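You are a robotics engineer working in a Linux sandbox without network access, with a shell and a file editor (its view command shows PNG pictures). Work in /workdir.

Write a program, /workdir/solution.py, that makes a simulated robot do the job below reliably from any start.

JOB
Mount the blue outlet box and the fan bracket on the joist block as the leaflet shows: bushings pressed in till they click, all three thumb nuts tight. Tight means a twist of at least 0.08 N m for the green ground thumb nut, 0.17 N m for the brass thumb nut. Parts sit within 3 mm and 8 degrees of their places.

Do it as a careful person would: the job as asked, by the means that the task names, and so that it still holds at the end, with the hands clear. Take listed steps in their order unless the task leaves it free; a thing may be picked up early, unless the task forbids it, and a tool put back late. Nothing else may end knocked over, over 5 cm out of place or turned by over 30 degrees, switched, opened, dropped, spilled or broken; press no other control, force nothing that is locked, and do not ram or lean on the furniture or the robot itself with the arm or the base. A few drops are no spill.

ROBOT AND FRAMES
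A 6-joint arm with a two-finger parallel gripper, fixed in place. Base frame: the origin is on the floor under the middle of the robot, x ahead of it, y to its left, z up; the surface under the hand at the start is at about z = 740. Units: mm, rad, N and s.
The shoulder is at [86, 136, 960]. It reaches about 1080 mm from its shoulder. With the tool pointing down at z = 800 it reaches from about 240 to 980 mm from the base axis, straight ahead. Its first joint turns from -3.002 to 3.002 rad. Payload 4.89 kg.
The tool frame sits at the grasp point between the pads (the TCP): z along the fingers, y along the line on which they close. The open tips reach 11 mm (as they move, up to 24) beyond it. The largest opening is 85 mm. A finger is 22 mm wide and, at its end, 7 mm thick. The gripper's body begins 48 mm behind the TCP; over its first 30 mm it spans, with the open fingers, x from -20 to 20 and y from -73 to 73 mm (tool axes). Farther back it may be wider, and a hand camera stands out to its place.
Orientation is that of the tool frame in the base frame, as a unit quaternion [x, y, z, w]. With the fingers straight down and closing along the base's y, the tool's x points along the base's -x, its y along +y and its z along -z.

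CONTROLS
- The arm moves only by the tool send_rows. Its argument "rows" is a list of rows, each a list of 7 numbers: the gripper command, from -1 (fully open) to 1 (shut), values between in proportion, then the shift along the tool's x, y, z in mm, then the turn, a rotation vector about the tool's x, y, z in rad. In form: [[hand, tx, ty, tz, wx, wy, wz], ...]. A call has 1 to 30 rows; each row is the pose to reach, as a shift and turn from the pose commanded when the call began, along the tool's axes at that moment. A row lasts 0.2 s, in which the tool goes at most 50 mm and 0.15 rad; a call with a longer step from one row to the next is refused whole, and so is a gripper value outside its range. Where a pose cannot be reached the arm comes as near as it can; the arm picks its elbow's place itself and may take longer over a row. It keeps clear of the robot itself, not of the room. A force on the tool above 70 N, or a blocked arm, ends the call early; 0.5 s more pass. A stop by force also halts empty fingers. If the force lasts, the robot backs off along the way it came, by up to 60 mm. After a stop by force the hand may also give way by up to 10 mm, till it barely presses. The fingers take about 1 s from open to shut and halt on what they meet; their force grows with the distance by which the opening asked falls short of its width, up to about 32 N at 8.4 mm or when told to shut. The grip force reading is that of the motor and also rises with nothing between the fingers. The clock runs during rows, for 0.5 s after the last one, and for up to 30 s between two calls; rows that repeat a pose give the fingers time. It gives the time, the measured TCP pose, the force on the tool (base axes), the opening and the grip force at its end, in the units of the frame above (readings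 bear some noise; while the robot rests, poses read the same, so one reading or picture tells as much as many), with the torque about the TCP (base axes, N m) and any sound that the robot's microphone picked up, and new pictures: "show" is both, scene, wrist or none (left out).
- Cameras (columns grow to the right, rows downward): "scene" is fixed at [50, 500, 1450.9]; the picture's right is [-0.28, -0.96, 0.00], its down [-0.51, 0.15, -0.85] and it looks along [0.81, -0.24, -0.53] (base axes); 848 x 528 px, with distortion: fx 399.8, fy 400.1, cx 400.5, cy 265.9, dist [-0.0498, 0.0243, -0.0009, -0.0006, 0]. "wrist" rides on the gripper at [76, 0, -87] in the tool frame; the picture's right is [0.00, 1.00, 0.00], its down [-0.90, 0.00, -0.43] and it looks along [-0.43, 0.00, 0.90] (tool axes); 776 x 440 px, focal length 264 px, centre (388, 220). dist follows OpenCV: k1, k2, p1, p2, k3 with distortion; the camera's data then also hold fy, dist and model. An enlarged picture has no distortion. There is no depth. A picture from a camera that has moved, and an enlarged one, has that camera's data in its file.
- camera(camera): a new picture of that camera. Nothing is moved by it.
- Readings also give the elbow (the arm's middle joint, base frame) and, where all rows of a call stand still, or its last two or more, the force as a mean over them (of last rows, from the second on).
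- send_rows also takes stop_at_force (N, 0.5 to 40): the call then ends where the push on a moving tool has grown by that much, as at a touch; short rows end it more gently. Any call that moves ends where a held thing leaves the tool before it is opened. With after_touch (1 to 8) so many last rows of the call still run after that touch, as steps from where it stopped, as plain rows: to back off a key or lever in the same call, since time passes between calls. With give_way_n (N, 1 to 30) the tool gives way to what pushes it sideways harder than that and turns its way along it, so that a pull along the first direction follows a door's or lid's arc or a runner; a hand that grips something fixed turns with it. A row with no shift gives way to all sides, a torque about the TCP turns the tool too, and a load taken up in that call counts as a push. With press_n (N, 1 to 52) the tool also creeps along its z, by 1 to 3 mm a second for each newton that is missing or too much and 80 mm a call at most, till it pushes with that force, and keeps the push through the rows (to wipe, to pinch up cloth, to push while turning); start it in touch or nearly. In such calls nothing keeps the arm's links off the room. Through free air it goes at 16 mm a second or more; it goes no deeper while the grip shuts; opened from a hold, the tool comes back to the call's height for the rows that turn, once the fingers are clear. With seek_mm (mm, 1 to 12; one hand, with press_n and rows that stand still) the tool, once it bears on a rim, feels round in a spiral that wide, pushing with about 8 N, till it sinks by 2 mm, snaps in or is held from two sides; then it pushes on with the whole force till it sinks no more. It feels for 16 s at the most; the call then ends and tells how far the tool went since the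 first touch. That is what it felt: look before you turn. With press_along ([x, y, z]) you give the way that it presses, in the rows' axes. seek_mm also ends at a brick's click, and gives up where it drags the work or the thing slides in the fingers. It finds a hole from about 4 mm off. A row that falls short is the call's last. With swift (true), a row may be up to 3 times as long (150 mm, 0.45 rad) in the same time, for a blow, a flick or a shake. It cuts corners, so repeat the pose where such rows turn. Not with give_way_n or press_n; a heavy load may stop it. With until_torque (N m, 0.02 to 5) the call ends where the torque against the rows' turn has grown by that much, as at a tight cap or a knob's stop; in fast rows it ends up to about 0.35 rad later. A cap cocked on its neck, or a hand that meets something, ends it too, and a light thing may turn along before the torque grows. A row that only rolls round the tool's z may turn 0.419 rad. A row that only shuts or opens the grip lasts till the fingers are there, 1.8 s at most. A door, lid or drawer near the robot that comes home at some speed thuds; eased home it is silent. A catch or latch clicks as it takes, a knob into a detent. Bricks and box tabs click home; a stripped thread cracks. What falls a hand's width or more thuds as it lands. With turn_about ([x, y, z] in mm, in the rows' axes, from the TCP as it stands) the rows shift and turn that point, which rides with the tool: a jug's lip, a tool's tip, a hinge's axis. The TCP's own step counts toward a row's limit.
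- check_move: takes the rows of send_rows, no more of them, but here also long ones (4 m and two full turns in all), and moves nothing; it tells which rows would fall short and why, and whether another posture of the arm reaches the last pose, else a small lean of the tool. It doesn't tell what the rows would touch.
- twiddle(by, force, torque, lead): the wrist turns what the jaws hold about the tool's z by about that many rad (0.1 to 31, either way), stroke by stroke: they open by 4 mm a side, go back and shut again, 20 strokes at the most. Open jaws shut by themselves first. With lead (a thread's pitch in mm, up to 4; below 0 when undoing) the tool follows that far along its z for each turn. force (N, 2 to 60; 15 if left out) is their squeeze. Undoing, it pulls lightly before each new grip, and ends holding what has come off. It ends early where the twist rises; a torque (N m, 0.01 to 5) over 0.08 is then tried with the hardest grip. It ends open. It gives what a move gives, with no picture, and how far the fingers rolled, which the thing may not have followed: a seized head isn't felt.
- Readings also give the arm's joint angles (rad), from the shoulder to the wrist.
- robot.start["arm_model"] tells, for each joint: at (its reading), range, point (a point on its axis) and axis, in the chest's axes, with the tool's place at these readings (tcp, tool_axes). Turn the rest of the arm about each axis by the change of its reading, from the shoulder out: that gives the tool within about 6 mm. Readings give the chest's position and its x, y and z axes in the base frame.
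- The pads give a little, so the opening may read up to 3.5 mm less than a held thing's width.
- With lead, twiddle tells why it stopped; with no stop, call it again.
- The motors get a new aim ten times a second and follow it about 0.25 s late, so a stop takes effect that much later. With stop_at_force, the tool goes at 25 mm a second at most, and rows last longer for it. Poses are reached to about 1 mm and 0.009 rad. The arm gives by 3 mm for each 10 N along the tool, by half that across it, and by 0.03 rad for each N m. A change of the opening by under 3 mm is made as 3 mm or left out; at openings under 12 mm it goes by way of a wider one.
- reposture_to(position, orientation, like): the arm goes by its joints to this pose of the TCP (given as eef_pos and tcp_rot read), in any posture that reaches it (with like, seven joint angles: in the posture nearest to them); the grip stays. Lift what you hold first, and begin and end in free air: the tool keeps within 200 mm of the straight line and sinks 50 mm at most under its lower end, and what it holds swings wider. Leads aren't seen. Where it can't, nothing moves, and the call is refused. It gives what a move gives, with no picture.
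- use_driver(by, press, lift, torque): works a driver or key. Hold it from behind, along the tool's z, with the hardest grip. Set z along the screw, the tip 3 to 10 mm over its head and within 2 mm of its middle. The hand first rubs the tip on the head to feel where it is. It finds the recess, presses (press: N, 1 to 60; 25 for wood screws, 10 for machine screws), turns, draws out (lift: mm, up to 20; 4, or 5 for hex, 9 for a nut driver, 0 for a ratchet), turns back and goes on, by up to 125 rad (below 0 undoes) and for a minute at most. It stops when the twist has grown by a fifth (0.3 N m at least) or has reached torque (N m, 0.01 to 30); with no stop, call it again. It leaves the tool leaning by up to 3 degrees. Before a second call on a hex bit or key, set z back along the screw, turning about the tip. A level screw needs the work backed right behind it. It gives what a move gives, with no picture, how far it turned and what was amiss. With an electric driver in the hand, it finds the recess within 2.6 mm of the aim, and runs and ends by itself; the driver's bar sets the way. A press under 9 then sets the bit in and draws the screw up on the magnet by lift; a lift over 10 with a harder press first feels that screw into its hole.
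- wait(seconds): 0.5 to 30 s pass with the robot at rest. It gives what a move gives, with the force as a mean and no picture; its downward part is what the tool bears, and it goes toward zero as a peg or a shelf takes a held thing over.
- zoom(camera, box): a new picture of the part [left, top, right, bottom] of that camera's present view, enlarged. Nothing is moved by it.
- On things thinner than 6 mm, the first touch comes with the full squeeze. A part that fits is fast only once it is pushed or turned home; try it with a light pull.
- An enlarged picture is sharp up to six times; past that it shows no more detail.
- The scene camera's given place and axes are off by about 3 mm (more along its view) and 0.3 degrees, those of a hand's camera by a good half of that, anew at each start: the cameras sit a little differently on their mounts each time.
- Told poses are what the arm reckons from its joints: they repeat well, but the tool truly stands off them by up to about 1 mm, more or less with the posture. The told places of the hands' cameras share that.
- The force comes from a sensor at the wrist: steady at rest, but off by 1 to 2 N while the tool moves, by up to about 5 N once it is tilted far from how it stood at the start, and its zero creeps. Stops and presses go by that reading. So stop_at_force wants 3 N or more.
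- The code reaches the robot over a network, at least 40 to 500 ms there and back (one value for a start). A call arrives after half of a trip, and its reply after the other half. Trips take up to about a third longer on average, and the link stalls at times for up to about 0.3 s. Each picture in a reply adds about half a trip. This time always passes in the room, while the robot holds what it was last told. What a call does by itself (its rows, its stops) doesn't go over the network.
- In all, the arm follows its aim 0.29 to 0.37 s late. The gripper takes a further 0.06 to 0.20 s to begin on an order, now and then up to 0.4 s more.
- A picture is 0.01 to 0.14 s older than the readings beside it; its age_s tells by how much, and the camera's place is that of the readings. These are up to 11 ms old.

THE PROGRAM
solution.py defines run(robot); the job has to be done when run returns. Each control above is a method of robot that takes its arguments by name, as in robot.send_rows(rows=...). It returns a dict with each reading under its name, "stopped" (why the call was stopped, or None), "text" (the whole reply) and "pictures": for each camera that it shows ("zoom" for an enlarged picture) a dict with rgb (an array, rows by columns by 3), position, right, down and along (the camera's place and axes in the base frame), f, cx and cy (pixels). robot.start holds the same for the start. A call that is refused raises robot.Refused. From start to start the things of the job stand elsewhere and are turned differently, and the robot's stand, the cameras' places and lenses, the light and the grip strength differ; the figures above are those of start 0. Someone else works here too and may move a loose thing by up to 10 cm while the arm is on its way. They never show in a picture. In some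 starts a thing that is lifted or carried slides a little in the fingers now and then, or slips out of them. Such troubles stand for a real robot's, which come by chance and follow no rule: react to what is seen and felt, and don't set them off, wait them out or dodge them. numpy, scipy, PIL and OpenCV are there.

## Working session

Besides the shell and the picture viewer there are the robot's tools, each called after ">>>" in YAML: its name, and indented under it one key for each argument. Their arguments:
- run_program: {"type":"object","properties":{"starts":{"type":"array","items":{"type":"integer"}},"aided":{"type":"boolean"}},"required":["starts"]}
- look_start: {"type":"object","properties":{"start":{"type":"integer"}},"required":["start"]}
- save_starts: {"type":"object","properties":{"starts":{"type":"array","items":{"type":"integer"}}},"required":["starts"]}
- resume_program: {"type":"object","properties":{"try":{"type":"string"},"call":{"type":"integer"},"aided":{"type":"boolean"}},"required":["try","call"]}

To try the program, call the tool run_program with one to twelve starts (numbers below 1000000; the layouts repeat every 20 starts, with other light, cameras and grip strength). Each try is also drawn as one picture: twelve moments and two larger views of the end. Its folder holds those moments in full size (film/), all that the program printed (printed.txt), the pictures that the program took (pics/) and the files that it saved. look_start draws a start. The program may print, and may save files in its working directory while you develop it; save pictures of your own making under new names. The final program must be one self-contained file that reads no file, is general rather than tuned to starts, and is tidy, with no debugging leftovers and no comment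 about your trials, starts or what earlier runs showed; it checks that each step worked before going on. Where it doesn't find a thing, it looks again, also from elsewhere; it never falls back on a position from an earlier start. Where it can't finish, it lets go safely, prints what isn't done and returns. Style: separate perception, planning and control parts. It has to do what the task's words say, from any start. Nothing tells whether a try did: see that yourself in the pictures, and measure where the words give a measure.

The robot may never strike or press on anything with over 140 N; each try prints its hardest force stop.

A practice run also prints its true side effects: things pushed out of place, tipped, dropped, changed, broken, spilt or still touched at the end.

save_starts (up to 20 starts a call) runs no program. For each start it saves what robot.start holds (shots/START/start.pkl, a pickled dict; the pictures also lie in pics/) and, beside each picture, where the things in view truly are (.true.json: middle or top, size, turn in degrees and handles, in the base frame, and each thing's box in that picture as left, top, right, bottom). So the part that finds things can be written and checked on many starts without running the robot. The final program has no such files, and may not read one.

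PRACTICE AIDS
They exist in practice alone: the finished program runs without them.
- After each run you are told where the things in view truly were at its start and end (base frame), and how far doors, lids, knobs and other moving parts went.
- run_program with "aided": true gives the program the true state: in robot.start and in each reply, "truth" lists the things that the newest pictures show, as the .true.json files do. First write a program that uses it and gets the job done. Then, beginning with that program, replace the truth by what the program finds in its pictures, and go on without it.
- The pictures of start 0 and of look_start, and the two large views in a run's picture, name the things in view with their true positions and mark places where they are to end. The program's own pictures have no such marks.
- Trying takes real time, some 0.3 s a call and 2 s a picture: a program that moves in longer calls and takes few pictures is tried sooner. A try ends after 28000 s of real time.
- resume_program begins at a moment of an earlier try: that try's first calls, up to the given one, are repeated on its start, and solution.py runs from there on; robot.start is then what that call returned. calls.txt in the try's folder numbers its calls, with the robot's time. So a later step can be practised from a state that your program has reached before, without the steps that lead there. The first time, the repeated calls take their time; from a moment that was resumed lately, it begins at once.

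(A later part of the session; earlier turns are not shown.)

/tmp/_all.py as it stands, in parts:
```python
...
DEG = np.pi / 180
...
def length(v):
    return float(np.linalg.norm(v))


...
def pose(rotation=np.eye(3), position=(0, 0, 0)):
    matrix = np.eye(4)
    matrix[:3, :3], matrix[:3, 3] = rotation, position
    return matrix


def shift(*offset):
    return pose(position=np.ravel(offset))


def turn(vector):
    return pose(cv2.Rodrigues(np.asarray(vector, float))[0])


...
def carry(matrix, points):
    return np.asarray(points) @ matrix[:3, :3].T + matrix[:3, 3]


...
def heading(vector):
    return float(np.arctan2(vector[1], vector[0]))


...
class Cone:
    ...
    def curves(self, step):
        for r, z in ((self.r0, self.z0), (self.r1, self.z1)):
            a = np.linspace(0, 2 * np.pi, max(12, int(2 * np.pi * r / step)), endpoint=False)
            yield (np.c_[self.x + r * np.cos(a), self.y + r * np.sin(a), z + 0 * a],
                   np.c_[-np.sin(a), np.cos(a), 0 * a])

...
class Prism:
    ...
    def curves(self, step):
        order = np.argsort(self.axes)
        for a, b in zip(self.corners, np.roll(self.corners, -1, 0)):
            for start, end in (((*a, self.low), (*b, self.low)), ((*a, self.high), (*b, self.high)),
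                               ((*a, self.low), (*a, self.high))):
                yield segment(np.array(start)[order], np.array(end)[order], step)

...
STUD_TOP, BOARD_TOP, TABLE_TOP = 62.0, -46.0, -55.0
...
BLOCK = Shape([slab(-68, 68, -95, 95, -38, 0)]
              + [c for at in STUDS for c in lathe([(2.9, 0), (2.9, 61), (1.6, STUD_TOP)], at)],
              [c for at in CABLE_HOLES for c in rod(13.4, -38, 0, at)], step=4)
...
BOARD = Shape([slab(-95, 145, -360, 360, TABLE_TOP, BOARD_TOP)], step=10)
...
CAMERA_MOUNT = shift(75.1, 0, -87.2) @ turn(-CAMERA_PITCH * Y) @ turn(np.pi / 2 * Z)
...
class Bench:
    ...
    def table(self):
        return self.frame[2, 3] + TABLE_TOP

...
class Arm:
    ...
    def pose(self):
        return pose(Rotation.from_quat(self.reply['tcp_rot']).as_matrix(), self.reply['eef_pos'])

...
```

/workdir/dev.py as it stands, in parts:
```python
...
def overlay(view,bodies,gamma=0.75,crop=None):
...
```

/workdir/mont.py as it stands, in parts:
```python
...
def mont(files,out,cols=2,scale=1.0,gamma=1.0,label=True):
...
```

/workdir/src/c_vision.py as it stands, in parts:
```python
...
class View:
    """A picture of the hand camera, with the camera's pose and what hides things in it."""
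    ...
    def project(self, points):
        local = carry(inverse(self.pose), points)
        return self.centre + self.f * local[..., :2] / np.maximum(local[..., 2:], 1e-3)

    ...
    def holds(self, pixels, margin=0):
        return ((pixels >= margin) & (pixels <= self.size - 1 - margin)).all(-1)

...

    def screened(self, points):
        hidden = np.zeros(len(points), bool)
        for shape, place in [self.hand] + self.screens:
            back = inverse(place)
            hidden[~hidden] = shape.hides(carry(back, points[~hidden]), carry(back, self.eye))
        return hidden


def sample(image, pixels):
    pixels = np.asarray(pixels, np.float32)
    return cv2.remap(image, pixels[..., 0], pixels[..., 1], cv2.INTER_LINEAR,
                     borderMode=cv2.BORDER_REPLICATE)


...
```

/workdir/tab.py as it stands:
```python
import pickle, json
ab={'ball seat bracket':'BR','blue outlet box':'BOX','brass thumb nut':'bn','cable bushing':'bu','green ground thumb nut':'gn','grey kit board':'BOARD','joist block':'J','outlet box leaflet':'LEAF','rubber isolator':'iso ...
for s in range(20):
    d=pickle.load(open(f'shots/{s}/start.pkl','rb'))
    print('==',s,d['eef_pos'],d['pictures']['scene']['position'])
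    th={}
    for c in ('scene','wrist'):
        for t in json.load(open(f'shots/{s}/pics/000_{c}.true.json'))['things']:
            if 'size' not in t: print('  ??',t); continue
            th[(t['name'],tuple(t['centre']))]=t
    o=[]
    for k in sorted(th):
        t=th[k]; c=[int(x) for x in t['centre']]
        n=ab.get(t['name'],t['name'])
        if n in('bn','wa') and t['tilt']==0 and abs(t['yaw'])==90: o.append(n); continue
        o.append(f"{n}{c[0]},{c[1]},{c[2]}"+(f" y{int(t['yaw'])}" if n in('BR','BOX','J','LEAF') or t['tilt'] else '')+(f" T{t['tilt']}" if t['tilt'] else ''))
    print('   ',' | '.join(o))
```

```bash
cd /workdir; python3 tab.py; cat t7.py; cat t6.py; cat solution.py | head -80
```

```text
== 0 [559.8, 42.5, 1099.8] [  50.   500.  1450.9]
    BR760,-517,772 y15 T6 | BOX507,129,767 y61 T6 | bn | bn | bu723,-190,758 | bu776,118,749 | gn640,178,748 | J598,-240,803 y-90 | iso411,-477,744 | iso667,-656,744 | sp522,-51,767 | sp789,45,758 | wa | wa
== 1 [625.3, 37.2, 1083.0] [ 400.   650.  1450.9]
    BR721,-540,771 y154 T5 | BOX618,-28,768 y-90 | bn | bn | bu455,171,749 | bu551,85,758 | gn481,-22,756 | BOARD573,-240,751 | J548,-240,803 y-90 | LEAF820,-241,873 y-92 | iso646,-155,753 | iso682,-324,753 | sp379,-321,758 | sp745,32,758 | wa | wa
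== 2 [590.2, 79.0, 1086.8] [ 220.   650.  1450.9]
    BR651,-425,774 y-90 | BOX618,22,768 y-90 | bn | bn | bu604,159,758 | bu697,179,752 y-38 T37 | gn460,-46,756 | BOARD573,-190,751 | J548,-190,803 y-90 | LEAF832,-165,873 y-93 | iso355,-257,744 | iso622,-530,753 | sp547,-59,767 | sp726,76,758 | wa | wa
== 3 [275.5, -514.6, 1051.5] [ 400.   500.  1290.9]
    BR681,-503,774 y-60 | BOX618,22,768 y-90 | bn | bn | bu494,199,749 | bu755,228,749 | gn528,11,756 | iso391,-362,744 | iso534,-375,753 | sp464,-51,767 | sp544,221,758 | wa | wa
== 4 [553.2, -183.6, 1066.0] [ 220.  -500.  1290.9]
    BR701,-425,774 y-90 | BOX703,64,768 y92 | bn | bn | bu533,206,749 | bu764,237,749 | gn595,187,749 y177 T90 | BOARD623,-190,751 | J598,-190,803 y-90 | LEAF907,-209,873 y-93 | iso702,-312,753 | iso735,-95,753 | sp482,-269,747 y-93 T90 | sp568,106,767 | wa | wa
== 5 [537.2, 158.5, 1031.7] [  50.   650.  1450.9]
  ?? {'name': 'teal t-shirt', 'centre': [430.0, 480.0, 762.0], 'corners': [[319.0, 462.0, 755.0], [433.0, 385.0, 756.0], [536.0, 511.0, 750.0], [374.0, 596.0, 745.0]], 'top_z': 805.0, 'own_corners': [[379.0, 457.0, 743.0], [434.0, 486.0, 742.0], [462.0, 418.0, 741.0], [386.0, 595.0, 741.0]], 'lies_open': 0.22, 'neck': [475.0, 515.0, 742.0]}
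  ?? {'name': 'teal t-shirt', 'centre': [430.0, 480.0, 762.0], 'corners': [[319.0, 462.0, 755.0], [433.0, 385.0, 756.0], [536.0, 511.0, 750.0], [374.0, 596.0, 745.0]], 'top_z': 805.0, 'own_corners': [[379.0, 457.0, 743.0], [434.0, 486.0, 742.0], [462.0, 418.0, 741.0], [386.0, 595.0, 741.0]], 'lies_open': 0.22, 'neck': [475.0, 515.0, 742.0], 'box': [571, 0, 776, 155]}
    BR651,-425,774 y-90 | BOX618,22,768 y-90 | bn | bn | bu498,63,758 | bu685,130,758 | gn360,9,748 | J548,-190,803 y-90 | iso357,-365,744 | iso494,-561,750 y2 T90 | sp583,194,747 y-179 T90 | sp673,244,758 | wa | wa
== 6 [446.7, -302.6, 1005.9] [ 220.   650.  1290.9]
    BR751,-425,774 y-90 | BOX716,230,764 y-3 T4 | bn | bn | bu456,143,749 | bu539,79,754 y78 T90 | gn612,-25,756 | BOARD673,-190,751 | J648,-190,803 y-90 | iso547,-189,750 y179 T36 | iso715,-51,753 | sp763,-37,767 | sp926,99,758 | wa | wa
== 7 [558.7, -48.9, 1083.8] [ 220.  -500.  1450.9]
    BR701,-537,773 y39 T8 | BOX585,181,764 y-29 T4 | bn | bn | bu485,-99,758 | bu632,64,758 | gn341,-33,748 | BOARD573,-240,751 | J548,-240,803 y-90 | LEAF833,-207,873 y-96 | iso401,-358,744 | iso486,-429,753 | sp454,-214,767 | sp721,125,758 | wa | wa
== 8 [235.3, -583.8, 1030.7] [ 400.  -500.  1450.9]
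    BR668,-578,774 y77 | BOX618,-128,768 y-90 | bn | bn | bu519,-65,758 | bu556,104,749 | gn435,-216,748 | iso640,-739,744 | iso715,-263,744 | sp482,-492,767 | sp722,-145,758 | wa | wa
== 9 [543.1, -213.2, 1004.3] [ 220.  -500.  1290.9]
    BR326,-302,765 y-127 | BOX841,-174,768 y-135 | bn412,-462,756 | bn455,-504,756 | bu701,-98,758 | bu1007,16,749 | gn856,-283,748 | BOARD660,-292,751 | J642,-274,803 y-135 | LEAF826,-516,873 y-140 | iso380,-616,744 | iso460,-207,744 | sp580,-164,747 y48 T90 | sp1013,-71,758 | wa458,-416,759 | wa501,-458,759
== 10 [395.7, 176.1, 1103.4] [  50.   650.  1450.9]
    BR652,-538,774 y-98 | BOX643,1,768 y80 | bn | bn | bu594,161,758 | bu663,181,750 y168 T9 | gn653,-107,756 | iso353,-275,744 | iso706,-333,744 | sp455,-47,767 | sp660,118,767 | wa | wa
== 11 [351.4, 366.9, 1085.4] [  50.   500.  1290.9]
    BR655,337,774 y-45 | BOX315,629,768 y-45 | bn603,200,756 | bn646,243,756 | bu178,684,758 | bu331,797,749 | gn177,559,756 | BOARD433,448,751 | J416,430,803 y-45 | iso470,594,749 y156 T27 | iso644,169,753 | sp143,601,767 | sp164,469,758 | wa557,246,759 | wa600,288,759
== 12 [439.5, -165.2, 1083.7] [ 220.  -500.  1450.9]
    BR626,-659,772 y6 T13 | BOX618,-78,768 y-90 | bn | bn | bu470,60,758 | bu479,-97,758 | gn558,50,756 | BOARD573,-290,751 | J548,-290,803 y-90 | iso350,-604,744 | iso513,-626,753 | sp610,116,758 | sp661,-332,767 | wa | wa
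== 13 [328.8, -278.5, 1012.2] [ 220.   500.  1290.9]
    BR715,-590,772 y-144 T6 | BOX632,-79,768 y-131 | bn | bn | bu373,-46,749 | bu508,37,758 | gn381,-114,748 | BOARD573,-290,751 | J548,-290,803 y-90 | iso418,-407,744 | iso478,-638,753 | sp502,-108,767 | sp768,-50,758 | wa | wa
== 14 [580.2, 116.7, 1083.3] [  50.   500.  1450.9]
    BR685,-512,774 y171 | BOX624,-16,768 y-175 | bn | bn | bu471,80,758 | bu679,116,758 | gn560,99,756 | iso440,-264,744 | iso460,-479,753 | sp437,-204,758 | sp506,182,758 | wa | wa
== 15 [367.6, -397.7, 1071.4] [ 400.   500.  1290.9]
    BR725,-424,771 y169 T5 | BOX785,181,759 y147 | bn | bn | bu436,212,754 y90 T90 | bu560,100,758 | gn619,26,756 | J548,-140,803 y-90 | iso481,-334,753 | iso698,-258,751 y124 T42 | sp436,-124,758 | sp663,18,767 | wa | wa
== 16 [207.9, -443.8, 1077.0] [ 400.   650.  1450.9]
    BR693,-539,774 y9 | BOX618,-28,768 y-90 | bn | bn | bu650,157,749 | bu788,71,749 | gn682,61,756 | iso480,-467,753 | iso661,-288,753 | sp461,49,767 | sp469,-67,767 | wa | wa
== 17 [330.0, -326.7, 1030.7] [ 400.   650.  1290.9]
    BR522,-614,772 y-10 T11 | BOX618,-28,768 y-90 | bn | bn | bu435,-29,754 y90 T90 | bu712,212,749 | gn509,162,748 | BOARD573,-240,751 | J548,-240,803 y-90 | iso698,-343,751 y5 T43 | iso700,-555,750 y-37 T34 | sp536,-82,767 | sp832,9,758 | wa | wa
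== 18 [557.4, -221.2, 1031.5] [ 220.   500.  1450.9]
    BR701,-525,774 y-90 | BOX686,-29,768 y99 | bn | bn | bu518,-51,758 | bu664,103,749 | gn812,-26,748 | BOARD623,-290,751 | J598,-290,803 y-90 | LEAF902,-285,873 y-92 | iso526,-662,750 y-177 T90 | iso582,-471,753 | sp581,-7,767 | sp798,51,758 | wa | wa
== 19 [624.4, 51.6, 1094.2] [ 400.   650.  1450.9]
    BR730,-606,774 y107 | BOX748,63,768 y61 T6 | bn | bn | bu573,-84,758 | bu594,-32,758 | gn554,-129,756 | iso456,-441,744 | iso756,-485,744 | sp435,-39,758 | sp570,150,758 | wa | wa
from dev import *
st=pickle.load(open('shots/2/start.pkl','rb')); K=Kinematics(st); B=Bench(shift(548,-190,795)); P=Planner(K,B)
def rest(shape,R,p,z):
    G=R.copy(); G[:3,3]=np.array(p)-R[:3,:3]@shape.middle; G[2,3]+=z-carry(G,shape.points)[:,2].min(); return G
for kind,R,p in ((GREEN_NUT,np.eye(4),(400,0,740)),(STEEL_SPACER,np.eye(4),(1013,-71,740)),(STEEL_SPACER,turn(np.pi/2*Y),(400,100,740)),(CABLE_BUSHING,turn(np.pi/2*Y),(400,100,740)),(CABLE_BUSHING,turn(np.pi/2*X),(550,100,749)),(GREEN_NUT,turn(-np.pi/2*Y),(550,100,749)),(GREEN_NUT,turn(np.pi*Y),(550,100,749)),(RUBBER_ISOLATOR,turn(-np.pi/2*Y),(550,100,749)),(OUTLET_BOX,np.eye(4),(618,22,749)),(FAN_BRACKET,np.eye(4),(618,-422,749))):
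    t=time.time(); th=Thing(kind,rest(kind.shape,R,p,p[2])); B.loose=[th]
    g=P.grasp(th); grip=inverse(g.tool)@th.pose; t1=time.time()-t
    v=P.viewpoint(th.middle,170,85,but=th); w=P.way(v,g.tool@shift(0,0,-40),g.opening)
    print(kind.name,'lean',round(g.lean/DEG),'measured',round(np.arctan2(grip[0,2],-grip[2,2])/DEG),'z',g.tool[:3,2],'x',g.tool[:3,0],'mid',carry(grip,kind.shape.middle),g.opening,len(w),round(t1,1),round(time.time()-t,1))
    if g.lean:
        s=P.set_down(Load(th,grip),th.middle); print('    down',s[:3,3],s[:3,2],s[:3,0],'tilt',round(tilt_of(s@grip)/DEG),'low',carry(s@grip,kind.shape.points)[:,2].min().round(1),round(time.time()-t,1))
from dev import *
print(CAMERA_MOUNT, tip_reach(85),tip_reach(21), len(hand_points(30)[0]))
st=pickle.load(open('shots/2/start.pkl','rb')); K=Kinematics(st)
def down(yaw): return turn(yaw*DEG*Z)@pose(np.diag([-1.,1,-1]))
t=time.time()
for p,y in (([380,-60,783.8],0),([970,0,800],0),([950,0,800],90),([260,0,800],0),([200,600,900],170),([200,600,900],-120)): print(K.solve(shift(p)@down(y)))
print((time.time()-t)/6)
D=pickle.load(open('runs/005_start2/views.pkl','rb'))
V=lambda n,m=CAMERA_MOUNT:[View(d[3],d[1],m,85) for d in D if d[0]==n]
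t=time.time(); M,P=calibrate(V('block'),BLOCK,shift(547,-191,794)); print(untwist(inverse(CAMERA_MOUNT)@M),untwist(P),time.time()-t)
def rest(shape,R,p,z):
    G=R.copy(); G[:3,3]=np.array(p)-R[:3,:3]@shape.middle; G[2,3]+=z-carry(G,shape.points)[:,2].min(); return G
Rs=[np.eye(4),turn(np.pi*X)]+[turn(a*DEG*Z)@turn(np.pi/2*Y) for a in range(0,360,15)]+[turn(a*DEG*Z)@turn(t*DEG*Y) for a in range(0,360,30) for t in (20,40)]
for n,S,p in (('brass',BRASS,(518,-485,749)),('green',GREEN,(460,-46,749)),('washer',WASHER,(518,-420,758)),('iso',ISOLATOR,(355,-257,740)),('spacer',SPACER,(547,-59,749)),('bush',BUSHING,(604,159,749))):
    for v in V(n,M)[:2]:
        t=time.time(); f=search([v],S,[rest(S,R,np.array(p)+[4,-5,0],p[2]-3) for R in Rs],12)
        print(n,[(x.pose[:3,3].round(1).tolist(),round(tilt_of(x.pose)/DEG),round(x.support,2),round(x.merit)) for x in f[:3]],round(time.time()-t,2))
for n,S,p,rng in (('box',BOX,(618,22,749),180),('bracket',BRACKET,(642,-410,749),360)):
    for v in V(n,M):
        t=time.time(); f=search([v],S,[rest(S,turn(a*DEG*Z),np.array(p)+[4,-5,0],p[2]-3) for a in range(4,rng,10)],30,keep=3)
        print(n,[(x.pose[:3,3].round(1).tolist(),round(heading(x.pose[:3,0])/DEG),round(tilt_of(x.pose)/DEG),round(x.support,2),round(x.merit)) for x in f[:3]],round(time.time()-t,2))
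import numpy as np, cv2, pickle
from scipy.spatial.transform import Rotation as Rot

class Arm:
    def __init__(s, robot):
        s.r=robot; s.last=robot.start
        s.p=np.array(robot.start['eef_pos']); s.R=Rot.from_quat(robot.start['tcp_rot']).as_matrix(); s.g=-1
    def go(s,p,R=None,g=None,v=40,pr=False,**kw):
        if g is not None: s.g=g
        if R is None: R=s.R
        d=s.R.T@(np.array(p,float)-s.p); w=Rot.from_matrix(s.R.T@R).as_rotvec()
        n=int(max(1,np.ceil(np.linalg.norm(d)/v),np.ceil(np.linalg.norm(w)/0.13)))
        rows=[[s.g,*(d*(i+1)/n),*(w*(i+1)/n)] for i in range(n)]
        rows+= [rows[-1]]*2
        s.last=s.r.send_rows(rows=[[float(x) for x in r] for r in rows],**kw)
        s.p=np.array(p,float); s.R=R
        if pr: print(p, s.last['text'])
        return s.last
    def zoom_at(s,P,size):
        R=Rot.from_quat(s.last['tcp_rot']).as_matrix(); p=np.array(s.last['eef_pos'])
        c=CC.T@(R.T@(np.array(P)-p)-np.array([76,0,-87]))
        u=388+263.5*c[0]/c[2]; v=220+263.5*c[1]/c[2]; h=max(36.7,263.5*size/2/c[2]); w=h*776/440
        return s.r.zoom(camera='wrist',box=[int(max(0,u-w)),int(max(0,v-h)),int(min(776,u+w)),int(min(440,v+h))])
CC=np.array([[0,1,0],[-0.9022,0,-0.4314],[-0.4314,0,0.9022]]).T
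def cam_pose(pos, look, up=(0,0,-1)):
    pos=np.array(pos,float)
    a=np.array(look,float)-pos; a/=np.linalg.norm(a)
    r=np.cross(a,up); r/=np.linalg.norm(r); d=np.cross(a,r)
    R=np.array([r,d,a]).T@CC.T
    R=Rot.from_matrix(R).as_matrix()
    return np.array(pos)-R@np.array([76,0,-87]),R
def down(yaw):
    return Rot.from_euler('z',yaw,degrees=True).as_matrix()@np.diag([-1.,1,-1])
def run(robot):
    np.set_printoptions(precision=2,suppress=True,linewidth=200)
    a=Arm(robot)
    out=[]
    def view(n,P,yaw,off,d,sz):
        P=np.array(P,float)
        # off: angle of the line of sight from the vertical, toward tool -x
        R=down(yaw); o=np.radians(off[0]); t=np.radians(off[1])
        cam=P+R@np.array([np.sin(o),0,-np.cos(o)])*d
        R=R@Rot.from_rotvec([0,t,0]).as_matrix()
        a.go(cam-R@np.array([75.2,0,-87.4]),R)
        z=a.zoom_at(P,sz); c=z['pictures']['zoom']; r=a.last
        Rt=Rot.from_quat(r['tcp_rot']).as_matrix()
        print(n,yaw,off,Rt.T@(c['position']-r['eef_pos']),Rt.T@c['along']*1000, np.array(r['eef_pos'])-a.p)
        out.append((n,r['eef_pos'],r['tcp_rot'],c))
    J=[548,-190,800]
    for yaw,off in ((0,(20,0)),(0,(-5,20)),(0,(40,-20)),(70,(25,0)),(130,(25,0)),(60,(45,-20)),(-60,(25,0)),(-120,(25,0)),(-170,(20,0)),(-70,(45,-20)),(0,(20,0))):
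        view('block',J,yaw,off,240,190)
    for yaw,off in ((0,(15,0)),(60,(30,0)),(-60,(30,0)),(-130,(25,0)),(-20,(45,-20))):
        view('box',[618,22,765],yaw,off,210,170)
    a.go([548,-300,1000],down(0))
    for yaw,off in ((0,(15,0)),(70,(30,0)),(0,(50,-20)),(-70,(30,0)),(-90,(45,-15)),(-130,(25,0))):
        view('bracket',[651,-425,770],yaw,off,200,130)
    for n,P in (('brass',[518,-485,756]),('washer',[518,-420,759]),('iso',[355,-257,744]),('green',[460,-46,756]),('bush',[604,159,758]),('spacer',[547,-59,767])):
        a.go(np.array(P)+[0,0,200],down(0))
        for yaw,off in ((0,(15,0)),(-30,(40,0)),(-10,(62,-25))):
            view(n,P,yaw,off,150 if off[0]<35 else 200,45)
        a.go(np.array(P)+[0,0,200],down(0))
    pickle.dump(out,open('views.pkl','wb'))
    for k in range(4):
        T=np.array([500+20*k,-100+30*k,950-15*k]); r=a.go(T,down(30*k)); 
        for i in range(4):
            e=T-np.array(r['eef_pos']); R=Rot.from_quat(r['tcp_rot']).as_matrix(); w=Rot.from_matrix(R.T@a.R).as_rotvec()
            print(i,e,w*1000)
            r=robot.send_rows(rows=[[-1,*map(float,R.T@e),*map(float,w)]]*2)
        for i in range(6):
            r=robot.send_rows(rows=[[-1,0,0,2,0,0,0]]); print('   down',np.array(r['eef_pos'])-T)
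        a.p=np.array(r['eef_pos'])
```

View /workdir/start0/pics/000_scene.png

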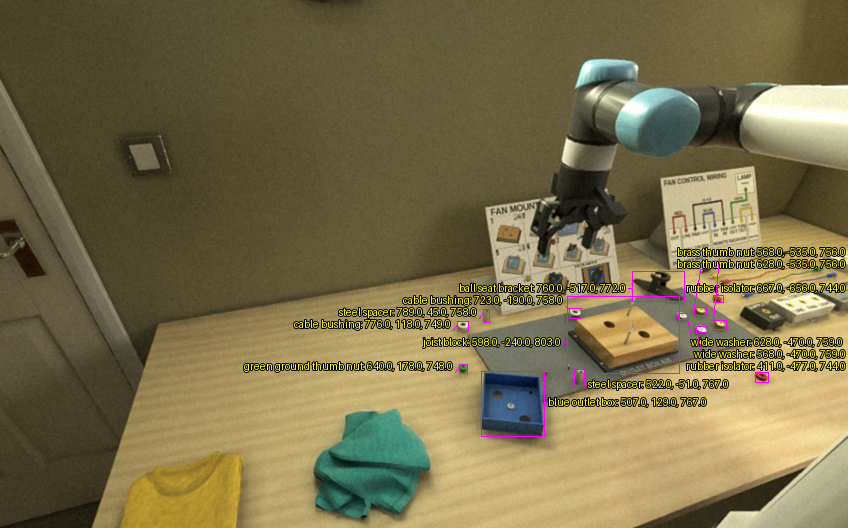

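View /workdir/start0/pics/000_wrist.png

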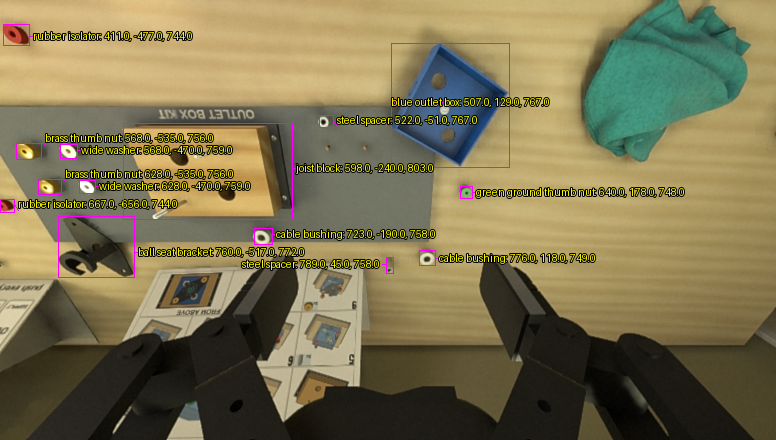

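```bash
cd /workdir; python3 -c "
import pickle,json,glob
s=pickle.load(open('shots/2/start.pkl','rb'))
print(s.keys()); print(s['arm_model']); print(s['text'])
for f in glob.glob('shots/2/pics/*wrist*.true.json'): print(open(f).read()[:2500])
"; cat tab.py; cat mont.py; ls runs/005_start2; tail -5 runs/005_start2/calls.txt
```

```text
dict_keys(['stopped', 'text', 'time_s', 'eef_pos', 'tcp_rot', 'force', 'torque', 'opening', 'finger_force', 'joint angles', 'elbow', 'chest position', 'chest axes', 'pictures', 'arm_model'])
{'at': [-0.10367, 0.07435, 0.0, 1.63625, 1.70868, 1.57464, -0.1028], 'range': [[-2.96706, 2.96706], [-1.65806, 1.95477], [0.0, 0.0], [0.03491, 2.86234], [-1.15192, 4.76475], [-2.96706, 2.96706], [-3.05433, 3.05433]], 'point': [[60.0, 0.0, 0.0], [74.3, 137.3, 0.0], [74.3, 137.3, 0.0], [92.1, 3.7, 423.8], [478.2, -36.5, 369.2], [491.3, 89.8, 369.2], [590.6, 79.1, 269.0]], 'axis': [[0.0, 0.0, 1.0], [0.1035, 0.9946, 0.0], [0.0, 0.0, 0.0], [0.1035, 0.9946, 0.0], [-0.1035, -0.9946, 0.0], [-0.9946, 0.1035, 0.002], [-0.0024, -0.0036, -1.0]], 'slides': [False, False, False, False, False, False, False], 'tcp': [590.2, 78.6, 127.0], 'tool_axes': [[-1.0, 0.0009, 0.0024], [0.0009, 1.0, -0.0036], [-0.0024, -0.0036, -1.0]]}
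time_s: 0.0
eef_pos: [590.2, 79.0, 1086.8]
tcp_rot: [0.0, 1.0, -0.002, -0.001]
force: [0.0, 0.0, 0.0]
torque: [0.0, 0.0, 0.0]
opening: 85.3
finger_force: 0.2
joint angles: [-0.103, 0.075, 0.0, 1.637, 1.709, 1.574, -0.103]
elbow: [92.1, 4.1, 1384.0]
chest position: [0.0, -0.0, 960.0]
chest axes: [[1.0, 0.0004, 0.0], [-0.0004, 1.0, 0.0], [0.0, 0.0, 1.0]]
{"time_s": 0.0, "things": [{"name": "blue outlet box", "centre": [618.0, 22.0, 768.0], "size": [119.0, 119.0, 38.0], "yaw": -90.0, "tilt": 0, "foot_top_z": [749.0, 787.0], "box": [305, 125, 390, 207]}, {"name": "steel spacer", "centre": [547.0, -59.0, 767.0], "size": [14.0, 13.0, 36.0], "yaw": 158.0, "tilt": 0, "foot_top_z": [749.0, 785.0], "box": [283, 112, 301, 125]}, {"name": "rubber isolator", "centre": [622.0, -530.0, 753.0], "size": [22.0, 21.0, 9.0], "yaw": 88.0, "tilt": 0, "foot_top_z": [749.0, 758.0], "box": [0, 160, 22, 175]}, {"name": "wide washer", "centre": [578.0, -420.0, 759.0], "size": [22.0, 21.0, 2.0], "yaw": -90.0, "tilt": 0, "foot_top_z": [758.0, 760.0], "box": [51, 132, 69, 147]}, {"name": "steel spacer", "centre": [726.0, 76.0, 758.0], "size": [14.0, 13.0, 36.0], "yaw": -45.0, "tilt": 0, "foot_top_z": [740.0, 776.0], "box": [382, 218, 390, 234]}, {"name": "rubber isolator", "centre": [355.0, -257.0, 744.0], "size": [22.0, 21.0, 9.0], "yaw": 116.0, "tilt": 0, "foot_top_z": [740.0, 749.0]}, {"name": "wide washer", "centre": [518.0, -420.0, 759.0], "size": [22.0, 21.0, 2.0], "yaw": -90.0, "tilt": 0, "foot_top_z": [758.0, 760.0], "box": [28, 87, 48, 104]}, {"name": "ball seat bracket", "centre": [651.0, -425.0, 774.0], "size": [146.0, 70.0, 50.0], "yaw": -90.0, "tilt": 0, "foot_top_z": [749.0, 799.0], "box": [33, 163, 133, 210]}, {"name": "green ground thumb nut", "centre": [460.0, -46.0, 756.0], "size":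 [20.0, 19.0, 15.0], "yaw": -134.0, "tilt": 0, "foot_top_z": [749.0, 764.0], "box": [285, 38, 303, 57]}, {"name": "cable bushing", "centre": [697.0, 179.0, 752.0], "size": [28.0, 28.0, 18.0], "yaw": -38.0, "tilt": 37, "foot_top_z": [734.0, 770.0], "box": [437, 202, 454, 219]}, {"name": "brass thumb nut", "centre": [578.0, -485.0, 756.0], "size": [24.0, 23.0, 15.0], "yaw": 90.0, "tilt": 0, "foot_top_z": [749.0, 764.0], "box": [5, 131, 31, 148]}, {"name": "cable bushing", "centre": [604.0, 159.0, 758.0], "size": [28.0, 28.0, 18.0], "yaw": 171.0, "tilt": 0, "foot_top_z": [749.0, 767.0], "box": [429, 147, 449, 167]}, {"name": "brass thumb nut", "centre": [518.0, -485.0, 756.0], "size": [24.0, 23.0, 15.0], "yaw": 90.0, "tilt": 0, "foot_top_z": [749.0, 764.0], "box": [0, 90, 8, 105]}, {"name": "joist block", "centre": [548.0, -190.0, 803.0], "size": [220.0, 144.0, 108.0], "yaw": -90.0, "tilt": 0, "foot_top_z": [749.0, 857.0], "box": [95, 62, 290, 170]}, {"name": "outlet box leaflet", "centre": [832.0, -165.0, 873.0], "size": [420.0, 193.0, 265.0
import pickle, json
ab={'ball seat bracket':'BR','blue outlet box':'BOX','brass thumb nut':'bn','cable bushing':'bu','green ground thumb nut':'gn','grey kit board':'BOARD','joist block':'J','outlet box leaflet':'LEAF','rubber isolator':'iso','steel spacer':'sp','wide washer':'wa'}
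for s in range(20):
    d=pickle.load(open(f'shots/{s}/start.pkl','rb'))
    print('==',s,d['eef_pos'],d['pictures']['scene']['position'])
    th={}
    for c in ('scene','wrist'):
        for t in json.load(open(f'shots/{s}/pics/000_{c}.true.json'))['things']:
            if 'size' not in t: print('  ??',t); continue
            th[(t['name'],tuple(t['centre']))]=t
    o=[]
    for k in sorted(th):
        t=th[k]; c=[int(x) for x in t['centre']]
        n=ab.get(t['name'],t['name'])
        if n in('bn','wa') and t['tilt']==0 and abs(t['yaw'])==90: o.append(n); continue
        o.append(f"{n}{c[0]},{c[1]},{c[2]}"+(f" y{int(t['yaw'])}" if n in('BR','BOX','J','LEAF') or t['tilt'] else '')+(f" T{t['tilt']}" if t['tilt'] else ''))
    print('   ',' | '.join(o))
import cv2,glob,numpy as np,sys
def mont(files,out,cols=2,scale=1.0,gamma=1.0,label=True):
    ims=[]
    for f in files:
        im=cv2.imread(f) if isinstance(f,str) else f
        if gamma!=1: im=(255*(im/255.)**gamma).astype(np.uint8)
        if scale!=1: im=cv2.resize(im,None,fx=scale,fy=scale,interpolation=cv2.INTER_AREA)
        im=np.ascontiguousarray(im)
        if label and isinstance(f,str): cv2.putText(im,f.split('/')[-1][:-4],(3,14),0,0.5,(255,255,255),1)
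        ims.append(im)
    h=max(i.shape[0] for i in ims); w=max(i.shape[1] for i in ims)
    ims=[cv2.copyMakeBorder(i,0,h-i.shape[0],0,w-i.shape[1],cv2.BORDER_CONSTANT) for i in ims]
    while len(ims)%cols: ims.append(ims[0]*0)
    cv2.imwrite(out,np.vstack([np.hstack(ims[i:i+cols]) for i in range(0,len(ims),cols)]))
calls.txt
film
film.png
pics
printed.txt
solution.py
views.pkl
133 200.7 s send_rows
134 201.7 s send_rows
135 202.8 s send_rows
136 203.8 s send_rows
137 204.8 s send_rows
```

```bash
cd /workdir; python3 - <<'E'
import re
p='src/c_vision.py'; s=open(p).read()
s=s.replace('''    def screened(self, points):
''','''    def clear_of_hand(self):
        """A mask of the pixels that the robot's own fingers do not cover."""
        mask = np.zeros(self.rgb.shape[:2], np.uint8)
        for piece in self.hand.shape.solids:
            points = carry(self.tool, np.vstack([curve[0] for curve in piece.curves(3)]))
            ahead = points[(points - self.eye) @ self.pose[:3, 2] > 8]
            cv2.fillConvexPoly(mask, cv2.convexHull(self.project(ahead).astype(np.int32)), 1)
        return ndimage.distance_transform_edt(mask == 0) > self.f / 22

    def screened(self, points):
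''')
open(p,'w').write(s)
E
cat > src/d_survey.py <<'E'


# ======================================================================================
# Perception: finding the board, the parts and the obstacles
# ======================================================================================

def warmth(rgb):
    """How much redder than blue a colour is, whatever its brightness."""
    return np.log((rgb[..., 0] + 4) / (rgb[..., 2] + 4))


def board_guesses(views, table, count=3):
    """Likely bench frames: where a grey board's outline stands out from the wooden table."""
    cell, half = 8.0, 200
    grid = np.stack(np.meshgrid(*[np.arange(-half, half) * cell] * 2, indexing='ij'), -1)
    points = np.dstack([grid, np.full(grid.shape[:2], table + BOARD_TOP - TABLE_TOP)])
    total, weight = np.zeros((2, *grid.shape[:2]), np.float32)
    for view in views:
        pixels = view.project(points)
        clear = sample(view.clear_of_hand().astype(np.float32), pixels) > 0.99
        near = (300 / np.linalg.norm(points - view.eye, axis=-1)) ** 6 * clear * view.holds(pixels)
        total += near * warmth(sample(cv2.blur(view.rgb, (3, 3)), pixels))
        weight += near
    seen = (weight > 1e-4).astype(np.float32)
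    wood = total / np.maximum(weight, 1e-9)
    blur = lambda image: cv2.GaussianBlur(image, (0, 0), 8)
    contrast = np.clip(wood - blur(wood * seen) / (blur(seen) + 1e-6), -0.15, 0.15) * seen
    patch = grid[half - 55:half + 56, half - 55:half + 56]
    matches = []
    for angle in np.arange(0, 360, 4) * DEG:
        x, y = np.moveaxis(patch @ turn(angle * Z)[:2, :2], -1, 0)
        rim = np.maximum(np.abs(x - 25) - 120, np.abs(y) - 360)
        block = np.maximum(np.abs(x) - 68, np.abs(y) - 95)
        template = np.sign(rim) * (np.abs(rim) < 36) + 1.0 * (block < -10)
        scores = cv2.filter2D(contrast, -1, template.astype(np.float32))
        scores[grid @ turn(angle * Z)[:2, 0] < 200] = 0
        spot = np.unravel_index(np.argmax(scores), scores.shape)
        matches.append((scores[spot], shift(*grid[spot], table - TABLE_TOP) @ turn(angle * Z)))
    frames = []
    for _, frame in sorted(matches, key=lambda match: -match[0]):
        if all(length(frame[:3, 3] - other[:3, 3]) > 60 for other in frames):
            frames.append(frame)
    return frames[:count]
E
cat > t8.py <<'E'
from dev import *
ims=[]
for s in range(20):
    st=pickle.load(open(f'shots/{s}/start.pkl','rb'))
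    v=View(st['pictures']['wrist'],st['eef_pos'],CAMERA_MOUNT,85)
    t=time.time(); G=board_guesses([v],740)
    print(s,[(g[:2,3].tolist(),round(heading(g[:3,0])/DEG)) for g in G],round(time.time()-t,1))
    im=overlay(v,[(BLOCK,G[0]),(BOARD,G[0])]); im[~v.clear_of_hand()]//=2; ims.append(im)
mont(ims,'/tmp/m.png',4,0.5)
E
python3 t8.py
```

```text
0 [([592.0, -240.0], 0), ([552.0, 208.0], 12), ([664.0, 208.0], -16)] 1.1
1 [([544.0, -240.0], 0), ([544.0, -312.0], -92), ([816.0, 24.0], 76)] 0.8
2 [([544.0, -192.0], 0), ([1088.0, -608.0], 44), ([440.0, 248.0], 24)] 0.8
3 [([544.0, -192.0], 0), ([336.0, -408.0], -88), ([816.0, -416.0], -92)] 0.9
4 [([592.0, -192.0], 0), ([864.0, -416.0], -92), ([384.0, -408.0], -88)] 0.9
5 [([544.0, -184.0], 0), ([448.0, 248.0], 24), ([608.0, 256.0], -16)] 0.8
6 [([648.0, -200.0], 0), ([680.0, -648.0], 8), ([592.0, -632.0], -12)] 0.9
7 [([544.0, -240.0], 0), ([464.0, 200.0], 20), ([816.0, -520.0], -104)] 1.0
8 [([544.0, -344.0], 0), ([808.0, -544.0], -88), ([616.0, -800.0], 16)] 1.0
9 [([640.0, -272.0], -44), ([600.0, -680.0], 28), ([688.0, -312.0], -56)] 1.0
10 [([544.0, -184.0], 0), ([504.0, 256.0], 16), ([592.0, -280.0], -16)] 0.9
11 [([416.0, 432.0], 44), ([744.0, 464.0], -44), ([464.0, 96.0], -32)] 0.9
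12 [([544.0, -288.0], 0), ([808.0, -520.0], -92), ([344.0, -488.0], -96)] 1.0
13 [([544.0, -288.0], 0), ([808.0, -488.0], -88), ([616.0, -280.0], 16)] 0.9
14 [([544.0, -232.0], 0), ([448.0, 200.0], 24), ([608.0, 208.0], -16)] 0.9
15 [([544.0, -136.0], 0), ([808.0, -344.0], -88), ([336.0, -344.0], -92)] 1.0
16 [([544.0, -240.0], 0), ([560.0, -696.0], 4), ([808.0, -432.0], -88)] 0.8
17 [([544.0, -240.0], 0), ([584.0, -704.0], 8), ([336.0, -440.0], -88)] 1.1
18 [([592.0, -288.0], 0), ([856.0, -496.0], -88), ([384.0, -544.0], -80)] 0.8
19 [([592.0, -288.0], 0), ([656.0, 152.0], -12), ([496.0, 136.0], 24)] 0.9
```

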